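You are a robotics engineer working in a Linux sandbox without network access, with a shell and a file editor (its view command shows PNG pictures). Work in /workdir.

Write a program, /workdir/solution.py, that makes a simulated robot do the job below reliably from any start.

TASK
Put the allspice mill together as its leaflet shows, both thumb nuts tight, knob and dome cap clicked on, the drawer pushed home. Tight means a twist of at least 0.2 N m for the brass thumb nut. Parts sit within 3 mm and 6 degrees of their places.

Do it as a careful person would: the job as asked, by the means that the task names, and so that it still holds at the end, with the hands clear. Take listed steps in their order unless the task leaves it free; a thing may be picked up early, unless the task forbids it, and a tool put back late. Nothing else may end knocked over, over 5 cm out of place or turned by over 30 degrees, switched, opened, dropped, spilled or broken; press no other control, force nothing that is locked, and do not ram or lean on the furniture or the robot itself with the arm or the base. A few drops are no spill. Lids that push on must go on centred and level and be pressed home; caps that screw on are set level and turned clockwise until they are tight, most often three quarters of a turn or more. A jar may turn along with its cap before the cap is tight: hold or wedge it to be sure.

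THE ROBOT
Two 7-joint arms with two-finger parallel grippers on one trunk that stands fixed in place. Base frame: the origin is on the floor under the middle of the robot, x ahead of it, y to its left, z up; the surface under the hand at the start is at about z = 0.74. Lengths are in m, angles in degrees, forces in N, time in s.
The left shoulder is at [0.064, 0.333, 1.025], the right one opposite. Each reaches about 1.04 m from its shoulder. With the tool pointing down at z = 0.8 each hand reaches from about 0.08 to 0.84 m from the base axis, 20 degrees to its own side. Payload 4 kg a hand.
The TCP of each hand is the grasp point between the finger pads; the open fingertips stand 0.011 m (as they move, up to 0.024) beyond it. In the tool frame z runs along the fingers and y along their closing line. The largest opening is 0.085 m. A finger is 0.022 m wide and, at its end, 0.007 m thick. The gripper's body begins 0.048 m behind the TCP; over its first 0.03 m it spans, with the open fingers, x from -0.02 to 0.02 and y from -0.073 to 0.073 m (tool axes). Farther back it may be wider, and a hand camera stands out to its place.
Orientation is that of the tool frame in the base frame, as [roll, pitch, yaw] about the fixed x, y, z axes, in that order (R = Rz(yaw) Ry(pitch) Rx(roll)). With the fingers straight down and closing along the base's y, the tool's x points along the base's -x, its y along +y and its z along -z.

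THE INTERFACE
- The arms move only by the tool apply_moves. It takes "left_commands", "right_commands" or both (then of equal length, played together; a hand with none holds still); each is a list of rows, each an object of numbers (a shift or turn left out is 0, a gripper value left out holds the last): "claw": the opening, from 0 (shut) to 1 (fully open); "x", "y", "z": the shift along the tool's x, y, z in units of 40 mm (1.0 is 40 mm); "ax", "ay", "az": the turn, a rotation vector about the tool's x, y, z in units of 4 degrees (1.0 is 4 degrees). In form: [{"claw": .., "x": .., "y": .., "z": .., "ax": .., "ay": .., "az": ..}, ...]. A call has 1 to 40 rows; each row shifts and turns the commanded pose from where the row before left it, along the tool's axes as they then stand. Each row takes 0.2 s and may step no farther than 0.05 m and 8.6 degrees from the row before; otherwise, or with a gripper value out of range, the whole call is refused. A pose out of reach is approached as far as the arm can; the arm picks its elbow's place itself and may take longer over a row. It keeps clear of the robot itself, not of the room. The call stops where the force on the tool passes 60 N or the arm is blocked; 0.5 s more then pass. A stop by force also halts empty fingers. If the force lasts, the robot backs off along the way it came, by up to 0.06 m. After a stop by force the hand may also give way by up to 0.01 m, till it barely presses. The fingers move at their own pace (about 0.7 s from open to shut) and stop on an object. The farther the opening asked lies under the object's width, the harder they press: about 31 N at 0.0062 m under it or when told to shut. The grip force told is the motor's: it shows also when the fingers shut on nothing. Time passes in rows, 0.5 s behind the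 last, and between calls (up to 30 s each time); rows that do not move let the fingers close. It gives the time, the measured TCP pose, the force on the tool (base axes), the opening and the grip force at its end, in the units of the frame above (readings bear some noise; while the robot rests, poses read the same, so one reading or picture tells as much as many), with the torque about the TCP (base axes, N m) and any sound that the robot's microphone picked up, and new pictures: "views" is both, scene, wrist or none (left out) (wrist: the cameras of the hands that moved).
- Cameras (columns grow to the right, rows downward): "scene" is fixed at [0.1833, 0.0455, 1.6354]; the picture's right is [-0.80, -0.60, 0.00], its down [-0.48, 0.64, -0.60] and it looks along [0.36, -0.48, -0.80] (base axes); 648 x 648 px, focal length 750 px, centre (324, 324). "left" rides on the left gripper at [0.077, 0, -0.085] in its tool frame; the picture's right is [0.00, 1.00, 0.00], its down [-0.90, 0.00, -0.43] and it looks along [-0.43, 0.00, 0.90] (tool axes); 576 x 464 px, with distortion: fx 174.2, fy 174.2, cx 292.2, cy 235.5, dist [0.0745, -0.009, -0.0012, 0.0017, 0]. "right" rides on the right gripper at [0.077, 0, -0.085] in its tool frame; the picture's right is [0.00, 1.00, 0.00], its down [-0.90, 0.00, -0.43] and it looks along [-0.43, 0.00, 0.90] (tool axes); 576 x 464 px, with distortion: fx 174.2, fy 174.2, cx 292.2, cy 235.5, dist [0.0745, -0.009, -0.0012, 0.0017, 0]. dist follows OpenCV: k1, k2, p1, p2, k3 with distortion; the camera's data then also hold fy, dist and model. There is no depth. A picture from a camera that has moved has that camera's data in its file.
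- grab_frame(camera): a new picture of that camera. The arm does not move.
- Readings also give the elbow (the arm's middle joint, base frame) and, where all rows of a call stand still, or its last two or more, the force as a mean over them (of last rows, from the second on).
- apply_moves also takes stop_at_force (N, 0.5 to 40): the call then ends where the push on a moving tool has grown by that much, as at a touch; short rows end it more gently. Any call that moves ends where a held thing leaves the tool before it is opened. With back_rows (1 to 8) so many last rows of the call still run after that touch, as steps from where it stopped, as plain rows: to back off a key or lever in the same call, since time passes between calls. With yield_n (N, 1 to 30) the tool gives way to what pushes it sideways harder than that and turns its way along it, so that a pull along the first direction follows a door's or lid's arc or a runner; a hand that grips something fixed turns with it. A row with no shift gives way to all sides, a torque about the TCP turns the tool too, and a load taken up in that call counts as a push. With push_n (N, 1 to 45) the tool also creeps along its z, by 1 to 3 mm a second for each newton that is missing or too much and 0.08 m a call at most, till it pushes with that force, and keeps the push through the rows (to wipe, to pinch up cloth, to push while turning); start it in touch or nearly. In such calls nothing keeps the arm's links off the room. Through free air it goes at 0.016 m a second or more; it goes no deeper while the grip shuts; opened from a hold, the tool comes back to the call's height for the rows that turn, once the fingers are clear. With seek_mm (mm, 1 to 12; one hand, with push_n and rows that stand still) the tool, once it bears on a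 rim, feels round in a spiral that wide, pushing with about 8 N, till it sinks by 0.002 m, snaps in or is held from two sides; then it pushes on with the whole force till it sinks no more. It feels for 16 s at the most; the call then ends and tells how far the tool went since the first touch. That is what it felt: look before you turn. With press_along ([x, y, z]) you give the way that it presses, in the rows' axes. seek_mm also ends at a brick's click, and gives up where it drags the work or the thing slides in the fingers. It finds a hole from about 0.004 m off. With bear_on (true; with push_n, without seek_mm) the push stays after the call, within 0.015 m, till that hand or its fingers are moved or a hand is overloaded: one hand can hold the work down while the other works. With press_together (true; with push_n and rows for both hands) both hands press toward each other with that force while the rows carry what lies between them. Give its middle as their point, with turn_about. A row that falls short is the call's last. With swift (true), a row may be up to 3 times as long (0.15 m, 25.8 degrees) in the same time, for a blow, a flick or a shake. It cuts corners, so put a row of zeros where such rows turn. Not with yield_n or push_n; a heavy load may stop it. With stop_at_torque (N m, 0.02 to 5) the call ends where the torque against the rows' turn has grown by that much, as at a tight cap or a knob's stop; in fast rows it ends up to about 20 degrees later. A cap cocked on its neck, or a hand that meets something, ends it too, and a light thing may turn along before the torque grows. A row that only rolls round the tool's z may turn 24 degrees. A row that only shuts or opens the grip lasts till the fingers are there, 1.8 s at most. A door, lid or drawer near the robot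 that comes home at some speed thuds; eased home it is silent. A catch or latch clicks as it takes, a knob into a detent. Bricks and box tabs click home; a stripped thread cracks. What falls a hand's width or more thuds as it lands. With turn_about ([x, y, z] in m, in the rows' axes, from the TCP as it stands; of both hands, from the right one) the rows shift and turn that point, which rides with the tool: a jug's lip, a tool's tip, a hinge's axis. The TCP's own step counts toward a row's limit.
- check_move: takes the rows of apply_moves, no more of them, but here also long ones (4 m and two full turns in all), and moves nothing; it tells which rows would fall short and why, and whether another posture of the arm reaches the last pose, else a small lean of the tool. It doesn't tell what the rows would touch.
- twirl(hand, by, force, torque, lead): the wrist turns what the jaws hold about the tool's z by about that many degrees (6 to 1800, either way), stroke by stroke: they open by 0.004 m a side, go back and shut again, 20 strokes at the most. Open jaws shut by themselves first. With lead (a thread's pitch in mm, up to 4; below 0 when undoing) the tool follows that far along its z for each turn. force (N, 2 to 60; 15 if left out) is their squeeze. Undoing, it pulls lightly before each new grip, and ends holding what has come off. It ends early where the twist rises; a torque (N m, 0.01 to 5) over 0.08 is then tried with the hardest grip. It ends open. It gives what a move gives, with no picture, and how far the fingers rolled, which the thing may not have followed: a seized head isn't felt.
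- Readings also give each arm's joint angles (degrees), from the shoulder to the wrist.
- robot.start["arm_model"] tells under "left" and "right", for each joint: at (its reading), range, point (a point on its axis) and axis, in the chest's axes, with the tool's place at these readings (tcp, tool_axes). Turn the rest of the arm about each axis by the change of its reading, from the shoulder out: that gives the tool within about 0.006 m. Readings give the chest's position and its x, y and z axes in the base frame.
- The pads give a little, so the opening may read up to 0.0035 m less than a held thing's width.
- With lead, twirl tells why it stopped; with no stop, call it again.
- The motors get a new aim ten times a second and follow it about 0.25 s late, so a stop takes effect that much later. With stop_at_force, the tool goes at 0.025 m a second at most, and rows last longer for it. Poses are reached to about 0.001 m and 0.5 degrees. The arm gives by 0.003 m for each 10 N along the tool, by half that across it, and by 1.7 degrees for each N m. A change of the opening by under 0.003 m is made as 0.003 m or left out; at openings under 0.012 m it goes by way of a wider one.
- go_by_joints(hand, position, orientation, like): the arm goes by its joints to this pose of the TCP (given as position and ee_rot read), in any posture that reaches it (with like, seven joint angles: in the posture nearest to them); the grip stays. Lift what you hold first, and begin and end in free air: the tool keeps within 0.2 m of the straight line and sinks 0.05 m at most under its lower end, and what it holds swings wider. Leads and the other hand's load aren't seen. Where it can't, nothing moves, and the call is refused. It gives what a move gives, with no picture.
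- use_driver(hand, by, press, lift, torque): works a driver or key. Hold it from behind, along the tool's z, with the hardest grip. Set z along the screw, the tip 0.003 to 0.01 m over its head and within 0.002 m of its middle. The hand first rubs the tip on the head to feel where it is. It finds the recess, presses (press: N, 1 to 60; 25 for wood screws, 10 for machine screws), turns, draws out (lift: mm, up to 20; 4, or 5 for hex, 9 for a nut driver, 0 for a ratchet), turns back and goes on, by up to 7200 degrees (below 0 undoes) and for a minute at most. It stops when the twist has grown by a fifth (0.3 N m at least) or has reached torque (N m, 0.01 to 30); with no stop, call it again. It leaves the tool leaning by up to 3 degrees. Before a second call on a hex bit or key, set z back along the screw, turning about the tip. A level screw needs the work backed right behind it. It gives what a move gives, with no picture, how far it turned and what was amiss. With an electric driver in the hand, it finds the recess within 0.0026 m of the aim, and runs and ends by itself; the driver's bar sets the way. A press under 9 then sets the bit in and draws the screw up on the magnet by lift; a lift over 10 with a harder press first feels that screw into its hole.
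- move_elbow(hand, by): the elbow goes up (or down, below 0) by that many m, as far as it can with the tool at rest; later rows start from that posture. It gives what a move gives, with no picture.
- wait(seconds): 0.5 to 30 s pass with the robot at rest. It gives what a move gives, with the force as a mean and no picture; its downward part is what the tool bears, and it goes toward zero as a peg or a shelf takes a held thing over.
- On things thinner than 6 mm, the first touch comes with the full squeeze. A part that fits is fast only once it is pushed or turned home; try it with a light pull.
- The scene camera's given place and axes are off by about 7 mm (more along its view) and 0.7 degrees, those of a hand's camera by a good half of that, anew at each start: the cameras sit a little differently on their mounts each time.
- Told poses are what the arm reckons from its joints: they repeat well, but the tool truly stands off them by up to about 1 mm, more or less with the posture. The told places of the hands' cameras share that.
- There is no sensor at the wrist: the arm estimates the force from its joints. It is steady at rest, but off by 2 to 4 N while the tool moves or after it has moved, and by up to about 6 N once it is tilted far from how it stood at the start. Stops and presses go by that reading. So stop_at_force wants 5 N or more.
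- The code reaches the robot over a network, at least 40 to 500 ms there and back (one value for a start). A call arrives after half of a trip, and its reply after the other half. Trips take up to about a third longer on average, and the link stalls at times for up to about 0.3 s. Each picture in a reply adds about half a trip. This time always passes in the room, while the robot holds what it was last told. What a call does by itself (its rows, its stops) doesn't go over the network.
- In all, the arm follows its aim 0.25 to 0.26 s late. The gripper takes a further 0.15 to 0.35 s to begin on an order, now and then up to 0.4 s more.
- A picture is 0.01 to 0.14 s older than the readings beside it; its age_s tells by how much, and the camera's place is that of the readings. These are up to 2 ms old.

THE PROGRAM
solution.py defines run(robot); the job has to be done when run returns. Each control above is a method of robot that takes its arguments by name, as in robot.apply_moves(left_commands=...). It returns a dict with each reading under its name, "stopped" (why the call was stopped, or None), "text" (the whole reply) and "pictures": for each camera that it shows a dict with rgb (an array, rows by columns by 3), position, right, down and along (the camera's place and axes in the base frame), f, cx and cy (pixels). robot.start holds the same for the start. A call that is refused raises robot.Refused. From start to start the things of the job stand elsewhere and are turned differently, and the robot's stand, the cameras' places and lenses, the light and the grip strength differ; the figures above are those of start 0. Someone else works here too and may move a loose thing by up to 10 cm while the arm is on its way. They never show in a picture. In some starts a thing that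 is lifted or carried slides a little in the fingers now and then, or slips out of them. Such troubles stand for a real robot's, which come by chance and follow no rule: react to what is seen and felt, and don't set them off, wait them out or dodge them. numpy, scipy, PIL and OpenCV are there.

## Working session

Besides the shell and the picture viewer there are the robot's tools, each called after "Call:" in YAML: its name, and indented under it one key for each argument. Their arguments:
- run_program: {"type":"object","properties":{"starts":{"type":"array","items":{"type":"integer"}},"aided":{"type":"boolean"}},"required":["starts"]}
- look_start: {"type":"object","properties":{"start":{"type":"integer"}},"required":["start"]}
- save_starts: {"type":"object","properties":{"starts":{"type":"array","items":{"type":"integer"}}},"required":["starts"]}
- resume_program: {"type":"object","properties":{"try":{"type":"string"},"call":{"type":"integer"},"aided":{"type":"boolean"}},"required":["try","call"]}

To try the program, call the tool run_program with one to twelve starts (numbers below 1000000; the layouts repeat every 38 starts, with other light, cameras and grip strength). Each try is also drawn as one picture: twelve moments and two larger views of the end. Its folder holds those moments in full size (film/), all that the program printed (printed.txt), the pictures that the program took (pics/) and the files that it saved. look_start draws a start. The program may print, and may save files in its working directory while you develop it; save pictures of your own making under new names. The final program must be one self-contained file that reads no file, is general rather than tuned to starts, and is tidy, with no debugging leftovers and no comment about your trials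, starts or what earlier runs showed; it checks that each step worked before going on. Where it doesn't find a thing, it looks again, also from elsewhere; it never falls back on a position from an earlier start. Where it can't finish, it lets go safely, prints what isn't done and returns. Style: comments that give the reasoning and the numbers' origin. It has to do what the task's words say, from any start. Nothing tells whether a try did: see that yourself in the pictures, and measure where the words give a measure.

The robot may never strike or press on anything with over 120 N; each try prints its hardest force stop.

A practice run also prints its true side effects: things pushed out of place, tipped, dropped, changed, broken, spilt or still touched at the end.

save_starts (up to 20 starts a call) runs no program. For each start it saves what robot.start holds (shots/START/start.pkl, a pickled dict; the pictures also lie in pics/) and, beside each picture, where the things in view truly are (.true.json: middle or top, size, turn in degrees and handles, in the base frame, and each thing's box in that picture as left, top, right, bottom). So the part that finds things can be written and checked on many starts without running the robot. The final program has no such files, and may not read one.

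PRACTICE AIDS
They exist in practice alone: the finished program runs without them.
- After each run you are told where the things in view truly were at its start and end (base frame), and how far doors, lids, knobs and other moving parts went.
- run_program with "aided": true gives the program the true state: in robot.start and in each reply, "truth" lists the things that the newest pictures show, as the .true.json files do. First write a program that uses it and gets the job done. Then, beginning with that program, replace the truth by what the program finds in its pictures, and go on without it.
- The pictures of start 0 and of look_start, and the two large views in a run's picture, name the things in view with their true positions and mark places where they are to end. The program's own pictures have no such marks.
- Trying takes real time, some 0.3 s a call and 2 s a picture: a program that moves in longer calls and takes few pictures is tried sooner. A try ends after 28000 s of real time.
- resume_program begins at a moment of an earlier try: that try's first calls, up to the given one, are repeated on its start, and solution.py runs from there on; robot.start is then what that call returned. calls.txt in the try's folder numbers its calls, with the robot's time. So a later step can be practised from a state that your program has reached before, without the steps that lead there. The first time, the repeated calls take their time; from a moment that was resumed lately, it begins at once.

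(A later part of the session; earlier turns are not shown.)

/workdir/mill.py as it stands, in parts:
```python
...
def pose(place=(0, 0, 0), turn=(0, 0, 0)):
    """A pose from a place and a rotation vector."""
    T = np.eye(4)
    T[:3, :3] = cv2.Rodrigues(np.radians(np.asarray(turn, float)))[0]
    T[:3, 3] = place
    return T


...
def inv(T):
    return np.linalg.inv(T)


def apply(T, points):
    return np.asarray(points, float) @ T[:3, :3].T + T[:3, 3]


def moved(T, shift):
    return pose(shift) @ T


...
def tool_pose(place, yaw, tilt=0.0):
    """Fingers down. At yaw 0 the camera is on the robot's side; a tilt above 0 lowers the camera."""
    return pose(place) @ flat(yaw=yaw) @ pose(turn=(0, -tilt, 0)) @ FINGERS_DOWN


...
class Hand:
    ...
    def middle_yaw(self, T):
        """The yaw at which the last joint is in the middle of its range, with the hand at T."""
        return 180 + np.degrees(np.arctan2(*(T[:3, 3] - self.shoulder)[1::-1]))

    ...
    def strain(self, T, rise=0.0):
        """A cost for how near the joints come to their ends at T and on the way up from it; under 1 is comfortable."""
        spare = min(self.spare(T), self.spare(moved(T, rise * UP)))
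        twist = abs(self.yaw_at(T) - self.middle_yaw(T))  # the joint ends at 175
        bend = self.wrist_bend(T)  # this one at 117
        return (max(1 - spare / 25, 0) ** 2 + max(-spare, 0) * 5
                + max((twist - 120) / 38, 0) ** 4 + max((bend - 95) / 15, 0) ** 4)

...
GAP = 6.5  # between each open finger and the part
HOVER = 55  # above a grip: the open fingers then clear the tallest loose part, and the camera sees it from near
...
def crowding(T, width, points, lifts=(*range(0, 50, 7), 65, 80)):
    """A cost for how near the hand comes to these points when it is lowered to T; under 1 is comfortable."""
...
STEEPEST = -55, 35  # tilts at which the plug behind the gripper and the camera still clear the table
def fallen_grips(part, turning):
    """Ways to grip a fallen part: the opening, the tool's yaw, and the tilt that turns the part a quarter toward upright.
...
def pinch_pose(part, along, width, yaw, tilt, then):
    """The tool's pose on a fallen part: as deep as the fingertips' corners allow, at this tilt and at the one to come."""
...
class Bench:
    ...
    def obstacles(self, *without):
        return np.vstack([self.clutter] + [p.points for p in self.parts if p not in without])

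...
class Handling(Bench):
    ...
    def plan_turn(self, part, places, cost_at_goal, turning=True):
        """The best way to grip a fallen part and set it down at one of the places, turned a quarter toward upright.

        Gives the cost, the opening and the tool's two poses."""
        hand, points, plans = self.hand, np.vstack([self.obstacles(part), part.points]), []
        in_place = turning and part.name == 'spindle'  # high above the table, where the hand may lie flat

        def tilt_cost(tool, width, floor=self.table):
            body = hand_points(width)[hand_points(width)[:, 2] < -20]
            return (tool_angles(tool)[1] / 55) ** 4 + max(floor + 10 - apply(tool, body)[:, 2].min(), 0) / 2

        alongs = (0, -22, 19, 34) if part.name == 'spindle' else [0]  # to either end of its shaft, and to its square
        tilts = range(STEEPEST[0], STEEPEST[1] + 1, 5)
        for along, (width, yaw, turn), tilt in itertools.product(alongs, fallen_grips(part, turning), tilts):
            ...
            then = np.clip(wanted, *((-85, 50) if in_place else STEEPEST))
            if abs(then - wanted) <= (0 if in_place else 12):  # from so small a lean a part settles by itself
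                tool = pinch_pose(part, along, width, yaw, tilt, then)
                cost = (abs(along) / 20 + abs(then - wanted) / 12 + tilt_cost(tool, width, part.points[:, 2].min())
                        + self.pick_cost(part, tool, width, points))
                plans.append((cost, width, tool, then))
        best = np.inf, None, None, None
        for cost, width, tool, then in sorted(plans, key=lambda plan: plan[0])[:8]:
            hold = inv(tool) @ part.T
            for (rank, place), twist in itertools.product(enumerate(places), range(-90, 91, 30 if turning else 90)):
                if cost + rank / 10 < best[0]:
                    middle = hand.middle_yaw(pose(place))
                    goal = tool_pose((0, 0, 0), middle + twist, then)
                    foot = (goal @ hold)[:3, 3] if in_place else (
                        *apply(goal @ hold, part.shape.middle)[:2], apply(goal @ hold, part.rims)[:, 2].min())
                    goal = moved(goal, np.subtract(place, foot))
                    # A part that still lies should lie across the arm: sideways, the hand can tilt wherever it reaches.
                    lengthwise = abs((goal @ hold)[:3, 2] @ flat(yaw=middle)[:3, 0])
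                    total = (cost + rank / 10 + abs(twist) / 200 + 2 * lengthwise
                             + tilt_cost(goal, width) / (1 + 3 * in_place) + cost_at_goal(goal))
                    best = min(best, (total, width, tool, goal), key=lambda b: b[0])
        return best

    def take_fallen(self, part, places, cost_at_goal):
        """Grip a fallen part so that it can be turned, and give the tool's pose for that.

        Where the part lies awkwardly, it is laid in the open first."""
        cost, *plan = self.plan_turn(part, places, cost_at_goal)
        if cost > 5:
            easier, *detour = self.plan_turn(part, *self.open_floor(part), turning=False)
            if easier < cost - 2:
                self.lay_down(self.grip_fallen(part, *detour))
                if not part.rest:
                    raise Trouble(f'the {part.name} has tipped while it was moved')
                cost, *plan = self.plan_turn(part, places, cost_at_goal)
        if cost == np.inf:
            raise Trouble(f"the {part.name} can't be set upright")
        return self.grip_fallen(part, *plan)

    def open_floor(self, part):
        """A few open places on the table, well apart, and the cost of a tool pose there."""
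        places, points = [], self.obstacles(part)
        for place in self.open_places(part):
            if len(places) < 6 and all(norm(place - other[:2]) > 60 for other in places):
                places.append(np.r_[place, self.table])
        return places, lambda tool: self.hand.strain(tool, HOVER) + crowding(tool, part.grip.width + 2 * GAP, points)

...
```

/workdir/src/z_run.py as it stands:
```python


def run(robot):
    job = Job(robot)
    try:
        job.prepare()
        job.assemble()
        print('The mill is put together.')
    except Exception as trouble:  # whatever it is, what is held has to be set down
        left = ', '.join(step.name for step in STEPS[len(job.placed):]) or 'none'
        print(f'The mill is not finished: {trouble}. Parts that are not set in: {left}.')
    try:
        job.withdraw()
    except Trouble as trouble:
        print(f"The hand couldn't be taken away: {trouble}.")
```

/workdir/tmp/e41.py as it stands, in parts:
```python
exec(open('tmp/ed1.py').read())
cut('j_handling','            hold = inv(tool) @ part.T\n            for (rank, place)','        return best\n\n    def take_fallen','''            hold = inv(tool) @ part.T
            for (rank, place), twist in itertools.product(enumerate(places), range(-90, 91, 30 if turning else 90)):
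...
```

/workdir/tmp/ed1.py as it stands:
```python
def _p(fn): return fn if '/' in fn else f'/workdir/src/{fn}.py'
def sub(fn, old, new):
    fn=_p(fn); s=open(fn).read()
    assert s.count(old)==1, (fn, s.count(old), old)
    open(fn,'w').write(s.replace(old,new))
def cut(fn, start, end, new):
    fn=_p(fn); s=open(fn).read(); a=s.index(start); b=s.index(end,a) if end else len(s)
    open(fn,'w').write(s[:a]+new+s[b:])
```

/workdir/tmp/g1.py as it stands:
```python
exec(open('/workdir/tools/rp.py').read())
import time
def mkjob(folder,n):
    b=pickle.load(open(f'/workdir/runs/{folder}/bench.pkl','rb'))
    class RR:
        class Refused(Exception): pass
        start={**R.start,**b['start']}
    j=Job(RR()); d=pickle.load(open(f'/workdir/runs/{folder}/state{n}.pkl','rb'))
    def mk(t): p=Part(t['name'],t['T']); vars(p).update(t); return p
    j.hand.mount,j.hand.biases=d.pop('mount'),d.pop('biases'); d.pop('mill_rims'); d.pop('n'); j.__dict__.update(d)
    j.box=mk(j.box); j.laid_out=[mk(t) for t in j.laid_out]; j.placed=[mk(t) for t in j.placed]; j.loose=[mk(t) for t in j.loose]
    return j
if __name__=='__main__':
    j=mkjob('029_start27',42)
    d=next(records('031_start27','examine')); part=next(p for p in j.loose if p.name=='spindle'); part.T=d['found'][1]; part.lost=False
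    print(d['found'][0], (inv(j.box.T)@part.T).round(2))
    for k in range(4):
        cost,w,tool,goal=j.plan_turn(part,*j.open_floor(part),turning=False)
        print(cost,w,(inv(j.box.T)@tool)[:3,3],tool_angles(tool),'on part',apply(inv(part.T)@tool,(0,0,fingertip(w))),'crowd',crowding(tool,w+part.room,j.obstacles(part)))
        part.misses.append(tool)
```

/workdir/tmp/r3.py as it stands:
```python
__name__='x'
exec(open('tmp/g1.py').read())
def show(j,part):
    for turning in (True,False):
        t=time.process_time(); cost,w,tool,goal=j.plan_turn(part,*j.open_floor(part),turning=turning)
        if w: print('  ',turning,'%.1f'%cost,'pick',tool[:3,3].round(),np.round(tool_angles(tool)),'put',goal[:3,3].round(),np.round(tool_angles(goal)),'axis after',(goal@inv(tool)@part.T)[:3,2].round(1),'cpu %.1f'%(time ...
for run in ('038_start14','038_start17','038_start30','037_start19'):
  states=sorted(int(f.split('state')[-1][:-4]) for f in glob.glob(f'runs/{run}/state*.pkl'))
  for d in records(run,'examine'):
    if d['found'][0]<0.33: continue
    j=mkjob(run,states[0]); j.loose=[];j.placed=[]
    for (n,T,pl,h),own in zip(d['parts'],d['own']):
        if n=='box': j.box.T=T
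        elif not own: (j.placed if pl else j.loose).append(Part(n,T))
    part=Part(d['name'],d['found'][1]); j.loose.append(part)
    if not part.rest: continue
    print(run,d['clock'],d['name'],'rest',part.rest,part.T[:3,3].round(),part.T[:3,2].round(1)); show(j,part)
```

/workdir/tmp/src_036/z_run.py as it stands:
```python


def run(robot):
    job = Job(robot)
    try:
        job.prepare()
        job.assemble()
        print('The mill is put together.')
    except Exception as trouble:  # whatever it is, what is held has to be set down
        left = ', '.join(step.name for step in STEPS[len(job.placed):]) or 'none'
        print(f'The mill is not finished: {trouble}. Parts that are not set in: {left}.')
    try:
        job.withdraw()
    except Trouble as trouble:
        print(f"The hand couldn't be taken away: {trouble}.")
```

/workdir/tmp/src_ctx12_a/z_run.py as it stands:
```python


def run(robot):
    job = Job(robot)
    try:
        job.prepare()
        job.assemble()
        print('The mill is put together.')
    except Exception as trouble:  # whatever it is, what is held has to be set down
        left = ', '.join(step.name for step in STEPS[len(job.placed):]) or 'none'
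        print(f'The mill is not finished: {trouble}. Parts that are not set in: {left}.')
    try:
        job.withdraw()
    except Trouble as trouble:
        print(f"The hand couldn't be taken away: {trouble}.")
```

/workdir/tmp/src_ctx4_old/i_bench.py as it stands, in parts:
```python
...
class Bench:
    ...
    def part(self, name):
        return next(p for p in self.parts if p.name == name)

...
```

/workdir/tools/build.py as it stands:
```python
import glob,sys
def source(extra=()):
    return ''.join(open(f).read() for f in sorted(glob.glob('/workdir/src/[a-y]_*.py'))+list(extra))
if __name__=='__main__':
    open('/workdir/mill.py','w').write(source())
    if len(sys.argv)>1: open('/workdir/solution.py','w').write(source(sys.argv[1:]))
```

```bash
cd /workdir; cat > tmp/e42.py <<'EOF'
exec(open('tmp/ed1.py').read())
cut('j_handling','            hold = inv(tool) @ part.T\n            for (rank, place)','    def take_fallen','''            hold = inv(tool) @ part.T
            for (rank, place), twist in itertools.product(enumerate(places), range(-90, 91, 30 if turning else 45)):
                if cost + rank / 10 < best[0]:
                    goal = tool_pose((0, 0, 0), hand.middle_yaw(pose(place)) + twist, then)
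                    foot = (goal @ hold)[:3, 3] if in_place else (
                        *apply(goal @ hold, part.shape.middle)[:2], apply(goal @ hold, part.rims)[:, 2].min())
                    goal = moved(goal, np.subtract(place, foot))
                    total = cost + rank / 10 + abs(twist) / 200 + tilt_cost(goal, width) / (1 + 3 * in_place) + cost_at_goal(goal)
                    if total < best[0]:
                        total += self.next_turn_cost(part, goal @ hold, around_it)
                    best = min(best, (total, width, tool, goal), key=lambda b: b[0])
        return best

    def next_turn_cost(self, part, T, points):
        """How hard it will be to get at a part, once it lies at T, with the hand tilted for the last quarter turn."""
        laid = copy.copy(part)
        laid.T = T
        if laid.rest != 1:
            return 0.0
        tools = [(pinch_pose(laid, 0, width, yaw, STEEPEST[int(turn < 0)], 0), width)
                 for width, yaw, turn in fallen_grips(laid, True)]
        return min(self.hand.strain(tool, HOVER) + crowding(tool, width + 2 * GAP, points) for tool, width in tools) / 2

''')
sub('j_handling',"        hand, points, plans = self.hand, np.vstack([self.obstacles(part), part.points]), []\n",
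 "        hand, around_it, plans = self.hand, self.obstacles(part), []\n        points = np.vstack([around_it, part.points])\n")
EOF
python3 tmp/e42.py; python3 tools/build.py; export OMP_NUM_THREADS=1 OPENBLAS_NUM_THREADS=1
python3 - <<'EOF'
s=open('/workdir/tmp/r3.py').read()
s=s.replace("""'cpu %.1f'%(time.process_time()-t))""","""'cpu %.1f'%(time.process_time()-t),end=' ')
        if w:
            T0=part.T; part.T=goal@inv(tool)@part.T
            print('NEXT %.1f'%j.plan_turn(part,*j.open_floor(part))[0] if part.rest and part.name!='spindle' else ''); part.T=T0""")
open('/workdir/tmp/r3.py','w').write(s)
EOF
timeout 560 python3 tmp/r3.py
```

```text
038_start14 951.2 nut rest 2 [ 761. -407.  752.] [ 0.  0. -1.]
   True 9.4 pick [ 751. -401.  761.] [150. -55.] put [ 471. -294.  764.] [128.  35.] axis after [-0.6  0.8 -0. ] cpu 1.4 NEXT 1.3
   False 0.8 pick [ 753. -407.  764.] [180. -20.] put [ 678. -381.  765.] [176. -20.] axis after [ 0. -0. -1.] cpu 3.0 NEXT 1.7
038_start14 993.3 nut rest 2 [ 685. -380.  753.] [ 0.  0. -1.]
   True 1.7 pick [ 680. -372.  765.] [-60.  35.] put [ 449. -265.  762.] [128. -55.] axis after [ 0.6 -0.8 -0. ] cpu 2.8 NEXT 1.6
   False 0.1 pick [ 685. -380.  764.] [-90.   0.] put [ 685. -380.  764.] [176.   0.] axis after [-0. -0. -1.] cpu 3.8 NEXT 1.7
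038_start14 1059.3 nut rest 1 [ 681. -377.  751.] [ 1.  -0.1  0.1]
   True 57.5 pick [ 698. -378.  765.] [176.  15.] put [ 672. -376.  761.] [176. -55.] axis after [ 0.2 -0.   1. ] cpu 0.4 
   False 0.2 pick [ 690. -377.  767.] [176.   0.] put [ 458. -276.  767.] [-172.    0.] axis after [1.  0.1 0.1] cpu 1.1 NEXT 1.1
038_start14 1100.0 nut rest 1 [ 674. -385.  751.] [ 1.  -0.1  0. ]
   True 304.4 pick [ 692. -385.  766.] [177.  25.] put [ 687. -384.  760.] [176. -55.] axis after [ 0.1 -0.   1. ] cpu 0.3 
   False 0.2 pick [ 683. -380.  766.] [ 87. -20.] put [ 694. -382.  767.] [176. -20.] axis after [0.1 1.  0. ] cpu 1.1 NEXT 1.2
038_start14 1226.8 nut rest 1 [ 764. -338.  752.] [ 0.5 -0.9 -0. ]
   True 789.6 pick [ 773. -353.  766.] [119.  25.] put [ 677. -387.  760.] [175. -55.] axis after [ 0.2 -0.   1. ] cpu 0.3 
   False 24.7 pick [ 760. -350.  764.] [-151.  -45.] put [ 485. -579.  764.] [105. -45.] axis after [-1.  -0.3 -0. ] cpu 0.8 NEXT 1.4
038_start14 1256.8 nut rest 1 [ 765. -337.  752.] [ 0.5 -0.9 -0. ]
   True 772.1 pick [ 773. -353.  766.] [117.  25.] put [ 677. -386.  760.] [175. -55.] axis after [ 0.2 -0.   1. ] cpu 0.3 
   False 24.3 pick [ 760. -350.  764.] [-153.  -45.] put [ 485. -579.  764.] [105. -45.] axis after [-1.  -0.3 -0. ] cpu 0.8 NEXT 1.4
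038_start14 1284.6 nut rest 1 [ 767. -336.  751.] [ 0.5 -0.9 -0. ]
   True 800.8 pick [ 775. -352.  766.] [118.  25.] put [ 679. -385.  760.] [175. -55.] axis after [ 0.2 -0.   1. ] cpu 0.3 
   False 27.8 pick [ 763. -348.  765.] [-152.  -40.] put [ 483. -584.  765.] [150. -40.] axis after [-0.5 -0.9 -0. ] cpu 0.8 NEXT 1.4
038_start14 1313.4 nut rest 1 [ 766. -336.  752.] [ 0.5 -0.9 -0. ]
   True 797.8 pick [ 775. -352.  766.] [118.  25.] put [ 679. -385.  760.] [175. -55.] axis after [ 0.2 -0.   1. ] cpu 0.3 
   False 27.8 pick [ 763. -348.  765.] [-152.  -40.] put [ 483. -584.  765.] [150. -40.] axis after [-0.5 -0.9 -0. ] cpu 1.0 NEXT 1.4
038_start14 1400.0 nut rest 1 [ 767. -336.  750.] [ 0.4 -0.9 -0. ]
   True 784.0 pick [ 775. -352.  765.] [117.  25.] put [ 679. -385.  760.] [175. -55.] axis after [ 0.2 -0.   1. ] cpu 0.3 
   False 28.0 pick [ 763. -348.  763.] [-153.  -40.] put [ 483. -583.  765.] [150. -40.] axis after [-0.5 -0.9 -0. ] cpu 0.8 NEXT 1.5
038_start14 1445.5 nut rest 1 [ 691. -380.  750.] [-0.1 -1.   0. ]
   True 240.6 pick [ 690. -398.  765.] [86. 25.] put [ 679. -379.  760.] [176. -55.] axis after [ 0.2 -0.   1. ] cpu 0.4 
   False 0.1 pick [ 691. -388.  765.] [-94.   5.] put [ 691. -380.  767.] [176.   5.] axis after [-1.   0.1  0. ] cpu 0.9 NEXT 1.4
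038_start14 1470.0 nut rest 1 [ 692. -380.  750.] [-0.1 -1.  -0. ]
   True 248.1 pick [ 690. -398.  765.] [86. 25.] put [ 679. -379.  760.] [176. -55.] axis after [ 0.2 -0.   1. ] cpu 0.4 
   False 0.1 pick [ 691. -388.  765.] [-94.   5.] put [ 691. -380.  767.] [176.   5.] axis after [-1.   0.1 -0. ] cpu 0.8 NEXT 1.5
038_start14 1506.1 nut rest 1 [ 473. -277.  751.] [-1.  -0.1 -0. ]
   True 9.0 pick [ 456. -279.  765.] [ 7. 25.] put [ 441. -268.  760.] [128. -55.] axis after [ 0.1 -0.2  1. ] cpu 0.3 
   False 0.3 pick [ 465. -278.  766.] [-173.    0.] put [ 447. -276.  767.] [143.   0.] axis after [-0.8  0.6 -0. ] cpu 0.6 NEXT 1.7
038_start17 741.3 bush rest 2 [ 542. -390.  759.] [ 0.  0. -1.]
   True 2.3 pick [ 531. -384.  764.] [150. -45.] put [ 578. -270.  766.] [158.  35.] axis after [-0.9  0.4 -0.2] cpu 1.1 NEXT 2.3
   False 0.1 pick [ 540. -391.  766.] [-150.  -10.] put [ 590. -465.  766.] [166. -10.] axis after [ 0. -0. -1.] cpu 2.4 NEXT 1.7
038_start17 780.4 bush rest 1 [ 575. -260.  749.] [-0.8 -0.6  0. ]
   True 1.4 pick [ 556. -275.  763.] [-143.  -50.] put [ 538. -206.  766.] [-165.   35.] axis after [-0.1 -0.   1. ] cpu 0.8 
   False 0.3 pick [ 565. -268.  766.] [-143.    0.] put [ 622. -211.  766.] [-168.    0.] axis after [-1.  -0.2  0. ] cpu 0.5 NEXT 1.6
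038_start30 364.7 spindle rest 1 [ 749. -545.  753.] [-1.   0.3 -0.1]
   True 7.6 pick [ 679. -524.  767.] [-16.  15.] put [ 685. -534.  811.] [-136.  -80.] axis after [ 0. -0.  1.] cpu 0.9 
   False 0.3 pick [ 684. -526.  765.] [164.   0.] put [ 542. -615.  765.] [150.   0.] axis after [-0.9  0.5 -0.1] cpu 1.3 
038_start30 980.5 bush rest 1 [ 823. -164.  750.] [ 0.5 -0.9 -0. ]
   True 961.3 pick [ 833. -181.  767.] [122.  25.] put [ 439. -277.  763.] [127. -55.] axis after [ 0.1 -0.1  1. ] cpu 0.3 
   False 19.9 pick [ 828. -177.  767.] [-148.  -35.] put [ 519. -542.  766.] [156. -35.] axis after [-0.4 -0.9 -0. ] cpu 0.7 NEXT 1.4
038_start30 1019.1 bush rest 1 [ 526. -534.  749.] [-0.4 -0.9  0. ]
   True 1.3 pick [ 518. -556.  766.] [68. 35.] put [ 510. -561.  763.] [-176.  -54.] axis after [-0.  0.  1.] cpu 1.0 
   False 0.2 pick [ 521. -547.  765.] [68.  0.] put [ 480. -611.  765.] [147.   0.] axis after [ 0.8 -0.5  0. ] cpu 0.8 NEXT 1.3
037_start19 212.6 spindle rest 1 [ 711. -199.  756.] [-1.  -0.1 -0.1]
   True 22.4 pick [ 606. -207.  765.] [ 5. 15.] put [ 689. -445.  843.] [170. -83.] axis after [-0.  0.  1.] cpu 0.5 
   False 14.9 pick [ 606. -207.  765.] [-175.  -10.] put [ 544. -129.  767.] [154. -10.] axis after [-0.9  0.4 -0.1] cpu 1.2 
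037_start19 263.2 spindle rest 1 [ 707. -198.  754.] [-1.  -0.1 -0.1]
   True 14.6 pick [ 600. -207.  766.] [ 5. 15.] put [ 684. -444.  846.] [170. -81.] axis after [0. 0. 1.] cpu 0.5 
   False 10.2 pick [ 600. -207.  766.] [-175.  -15.] put [ 538. -150.  767.] [152. -15.] axis after [-0.9  0.5 -0.1] cpu 1.3 
```

```bash
cd /workdir; export OMP_NUM_THREADS=1 OPENBLAS_NUM_THREADS=1; cat tmp/dbg.py | tail -5; python3 tools/build.py tmp/dbg.py; timeout 250 python3 tmp/mock.py 150 2>&1 | tail -15
```

```text
    rng=np.random.default_rng(int(abs(robot.start['right_position'][0])*1e4+abs(robot.start['right_position'][1])*1e7)+SEED)
    plan=[str(n) for n in rng.permutation([s.name for s in STEPS])[:COUNT]]
    guarded(lambda:slips(j,rng,plan) if MODE=='slips' else full(j))
    P('end cpu %.0f'%_time.process_time()); _LOG.close()
MORE=1; MODE='slips'; SEED=7; COUNT=1; _LIMIT[0]=1700
^^^^^^^^^^^^^^^^^^^^^^
  File "/workdir/solution.py", line 2272, in g
    if (rep.get('clock') or 0)>_LIMIT[0]: raise TimeUp()
                                          ^^^^^^^^^^^^^^
solution.TimeUp

maxrss MB 245.1875
```

```bash
cd /workdir; wc -l src/*.py; diff -r src tmp/src_036 | head -300
```

```text
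   188 src/a_geometry.py
    45 src/b_parts.py
   164 src/c_camera.py
   139 src/d_fit.py
   107 src/e_search.py
   193 src/f_hand.py
   241 src/g_recognise.py
   126 src/h_grips.py
   283 src/i_bench.py
   247 src/j_handling.py
   516 src/k_job.py
    15 src/z_run.py
  2264 total
diff -r src/a_geometry.py tmp/src_036/a_geometry.py
1,6d0
< """Put the allspice mill together, with the right hand.
< 
< The hand camera surveys the bench. Parts are found, and measured again on the table, in the hand and on the mill,
< by fitting their shapes to the edges in its pictures. Each is set in under a light push, feeling for its hole if
< need be, and is checked before the next. A part that has been moved or has fallen is sought and set upright.
< """
diff -r src/c_camera.py tmp/src_036/c_camera.py
129c129
<         self.scale = max((inv(view.camera) @ T)[2, 3], 70) / view.focal[0]  # mm a pixel, at least as at the fingers
---
>         self.scale = (inv(view.camera) @ T)[2, 3] / view.focal[0]  # mm a pixel
diff -r src/i_bench.py tmp/src_036/i_bench.py
72,81c72,75
<         """The pads give by up to 3.5 mm; a narrower opening means that the part is gone.
< 
<         The upright spindle may also have slid down until the pads are on its top, which is under 6 mm thick."""
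<         part, hand = self.held, self.hand
<         if not part:
<             return
<         least = 6.5 if part.name == 'spindle' and not part.rest else part.width - 5
<         if hand.width < least or 'left the tool' in str(hand.stopped):
<             self.held, part.T, part.lost = None, hand.T @ self.hold, True
<             hand.grip(part.width + GAP)
---
>         """The pads give by up to 3.5 mm; a narrower opening means that the part is gone."""
>         if self.held and (self.hand.width < self.held.width - 5 or 'left the tool' in str(self.hand.stopped)):
>             part, self.held = self.held, None
>             part.T, part.lost = self.hand.T @ self.hold, True
271,273c265,266
<         if not (near and self.examine(part, goal)):
<             if not any(self.examine(part, T) for T in self.leads(part) + [goal] * (not near)):
<                 raise Astray(f"the {part.name} isn't to be found")
---
>         if not (near and self.examine(part, goal) or any(self.examine(part, T) for T in [*self.leads(part), *[goal] * (not near)])):
>             raise Astray(f"the {part.name} isn't to be found")
diff -r src/j_handling.py tmp/src_036/j_handling.py
76,77c76
<         hand, around_it, plans = self.hand, self.obstacles(part), []
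<         points = np.vstack([around_it, part.points])
---
>         hand, points, plans = self.hand, np.vstack([self.obstacles(part), part.points]), []
97c96
<             for (rank, place), twist in itertools.product(enumerate(places), range(-90, 91, 30 if turning else 45)):
---
>             for (rank, place), twist in itertools.product(enumerate(places), range(-90, 91, 30) if turning else [0]):
104,105d102
<                     if total < best[0]:
<                         total += self.next_turn_cost(part, goal @ hold, around_it)
109,118d105
<     def next_turn_cost(self, part, T, points):
<         """How hard it will be to get at a part, once it lies at T, with the hand tilted for the last quarter turn."""
<         laid = copy.copy(part)
<         laid.T = T
<         if laid.rest != 1:
<             return 0.0
<         tools = [(pinch_pose(laid, 0, width, yaw, STEEPEST[int(turn < 0)], 0), width)
<                  for width, yaw, turn in fallen_grips(laid, True)]
<         return min(self.hand.strain(tool, HOVER) + crowding(tool, width + 2 * GAP, points) for tool, width in tools) / 2
< 
230c217,218
<             kept, slid, gain = self.fit_hold([view, self.look_from(moved(here, (-30, 0, 25)))])
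---
>             self.travel(moved(here, (-30, 0, 25)))
>             kept, slid, gain = self.fit_hold([view, hand.view()])
diff -r src/k_job.py tmp/src_036/k_job.py
255c255
<         raise Astray(f"the {step.name} doesn't go into its place")  # the pushing may have shoved the box
---
>         raise Trouble(f"the {step.name} doesn't go into its place")
293c293
<         self.held = None
---
>         self.held, part.clicked = None, 'snap' in self.hand.heard
310d309
<         part.clicked = 'snap' in hand.heard
313c312
<             hand.go(moved(hand.T, -2.3 * self.box.T[:3, 0]), 0.8)  # 1 mm of play, and the arm's lag and give
---
>             hand.go(moved(part.T @ inv(self.hold), -1.2 * self.box.T[:3, 0]))
404,406c403
<         """If the knob or the cap left the grip before it clicked, press on its top with the shut fingertips.
< 
<         It may have clicked under the empty fingers since. That doesn't spare the pressing, but no second click is due."""
---
>         """If the knob or the cap slid in the grip before it clicked, press on its top with the shut fingertips."""
408,415c405,410
<         if part.clicked:
<             return
<         tool, _ = self.upright_tool(part.T, Grip(0, part.shape.height + 8), range(0, 360, 15), 0)
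<         self.lower(moved(tool, -8 * UP))
<         earlier = 'snap' in self.hand.heard
<         self.snap(part, (15, 22, 30))
<         self.rise(50)
<         if not (part.clicked or earlier):
---
>         if not part.clicked:
>             tool, _ = self.upright_tool(part.T, Grip(0, part.shape.height + 8), range(0, 360, 15), 0)
>             self.lower(moved(tool, -8 * UP))
>             self.snap(part, (15, 22, 30))
>             self.rise(50)
>         if not part.clicked:
417d411
<         part.clicked = True
456c450
<         if not -5 < short < 52:  # the fingers met nothing, or the drawer is farther out than where it was let go
---
>         if short < -5:  # the fingers met nothing
```

```bash
cd /workdir; python3 tools/build.py src/z_run.py; awk 'length>130{print FILENAME": "FNR": "length}' solution.py; wc -l solution.py; python3 -m pyflakes solution.py 2>&1 | head; sed -n 60,130p src/j_handling.py
```

```text
2264 solution.py
python3.13: No module named pyflakes
                # The pads centre the part and square it up; along them it stays as it stood.
                off = inv(hand.T) @ goal
                keeps_turn = part.name in ROUND and not part.rest
                self.held, part.width = part, width
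                self.hold = self.first_hold = pose(off[:3, 3] * (1, 0, 1), turn_of(off) * (0, 1, keeps_turn)) @ inv(G)
                return
        hand.grip(width + part.room)
        self.rise(HOVER)
        part.misses.append(goal)
        part.lost = part.rest > 0 and not self.examine(part, part.T)
        raise Trouble(f"the {part.name} wasn't gripped")

    def plan_turn(self, part, places, cost_at_goal, turning=True):
        """The best way to grip a fallen part and set it down at one of the places, turned a quarter toward upright.

        Gives the cost, the opening and the tool's two poses."""
        hand, around_it, plans = self.hand, self.obstacles(part), []
        points = np.vstack([around_it, part.points])
        in_place = turning and part.name == 'spindle'  # high above the table, where the hand may lie flat

        def tilt_cost(tool, width, floor=self.table):
            body = hand_points(width)[hand_points(width)[:, 2] < -20]
            return (tool_angles(tool)[1] / 55) ** 4 + max(floor + 10 - apply(tool, body)[:, 2].min(), 0) / 2

        alongs = (0, -22, 19, 34) if part.name == 'spindle' else [0]  # to either end of its shaft, and to its square
        tilts = range(STEEPEST[0], STEEPEST[1] + 1, 5)
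        for along, (width, yaw, turn), tilt in itertools.product(alongs, fallen_grips(part, turning), tilts):
            wanted = tilt + turn
            then = np.clip(wanted, *((-85, 50) if in_place else STEEPEST))
            if abs(then - wanted) <= (0 if in_place else 12):  # from so small a lean a part settles by itself
                tool = pinch_pose(part, along, width, yaw, tilt, then)
                cost = (abs(along) / 20 + abs(then - wanted) / 12 + tilt_cost(tool, width, part.points[:, 2].min())
                        + self.pick_cost(part, tool, width, points))
                plans.append((cost, width, tool, then))
        best = np.inf, None, None, None
        for cost, width, tool, then in sorted(plans, key=lambda plan: plan[0])[:8]:
            hold = inv(tool) @ part.T
            for (rank, place), twist in itertools.product(enumerate(places), range(-90, 91, 30 if turning else 45)):
                if cost + rank / 10 < best[0]:
                    goal = tool_pose((0, 0, 0), hand.middle_yaw(pose(place)) + twist, then)
                    foot = (goal @ hold)[:3, 3] if in_place else (
                        *apply(goal @ hold, part.shape.middle)[:2], apply(goal @ hold, part.rims)[:, 2].min())
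                    goal = moved(goal, np.subtract(place, foot))
                    total = cost + rank / 10 + abs(twist) / 200 + tilt_cost(goal, width) / (1 + 3 * in_place) + cost_at_goal(goal)
                    if total < best[0]:
                        total += self.next_turn_cost(part, goal @ hold, around_it)
                    best = min(best, (total, width, tool, goal), key=lambda b: b[0])
        return best

    def next_turn_cost(self, part, T, points):
        """How hard it will be to get at a part, once it lies at T, with the hand tilted for the last quarter turn."""
        laid = copy.copy(part)
        laid.T = T
        if laid.rest != 1:
            return 0.0
        tools = [(pinch_pose(laid, 0, width, yaw, STEEPEST[int(turn < 0)], 0), width)
                 for width, yaw, turn in fallen_grips(laid, True)]
        return min(self.hand.strain(tool, HOVER) + crowding(tool, width + 2 * GAP, points) for tool, width in tools) / 2

    def take_fallen(self, part, places, cost_at_goal):
        """Grip a fallen part so that it can be turned, and give the tool's pose for that.

        Where the part lies awkwardly, it is laid in the open first."""
        cost, *plan = self.plan_turn(part, places, cost_at_goal)
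        if cost > 5:
            easier, *detour = self.plan_turn(part, *self.open_floor(part), turning=False)
            if easier < cost - 2:
                self.lay_down(self.grip_fallen(part, *detour))
                if not part.rest:
                    raise Trouble(f'the {part.name} has tipped while it was moved')
                cost, *plan = self.plan_turn(part, places, cost_at_goal)
```

```bash
cd /workdir; cp solution.py tmp/sol_039.py; rm -rf tmp/src_039; cp -r src tmp/src_039; tail -15 solution.py
```

```text
def run(robot):
    job = Job(robot)
    try:
        job.prepare()
        job.assemble()
        print('The mill is put together.')
    except Exception as trouble:  # whatever it is, what is held has to be set down
        left = ', '.join(step.name for step in STEPS[len(job.placed):]) or 'none'
        print(f'The mill is not finished: {trouble}. Parts that are not set in: {left}.')
    try:
        job.withdraw()
    except Trouble as trouble:
        print(f"The hand couldn't be taken away: {trouble}.")
```

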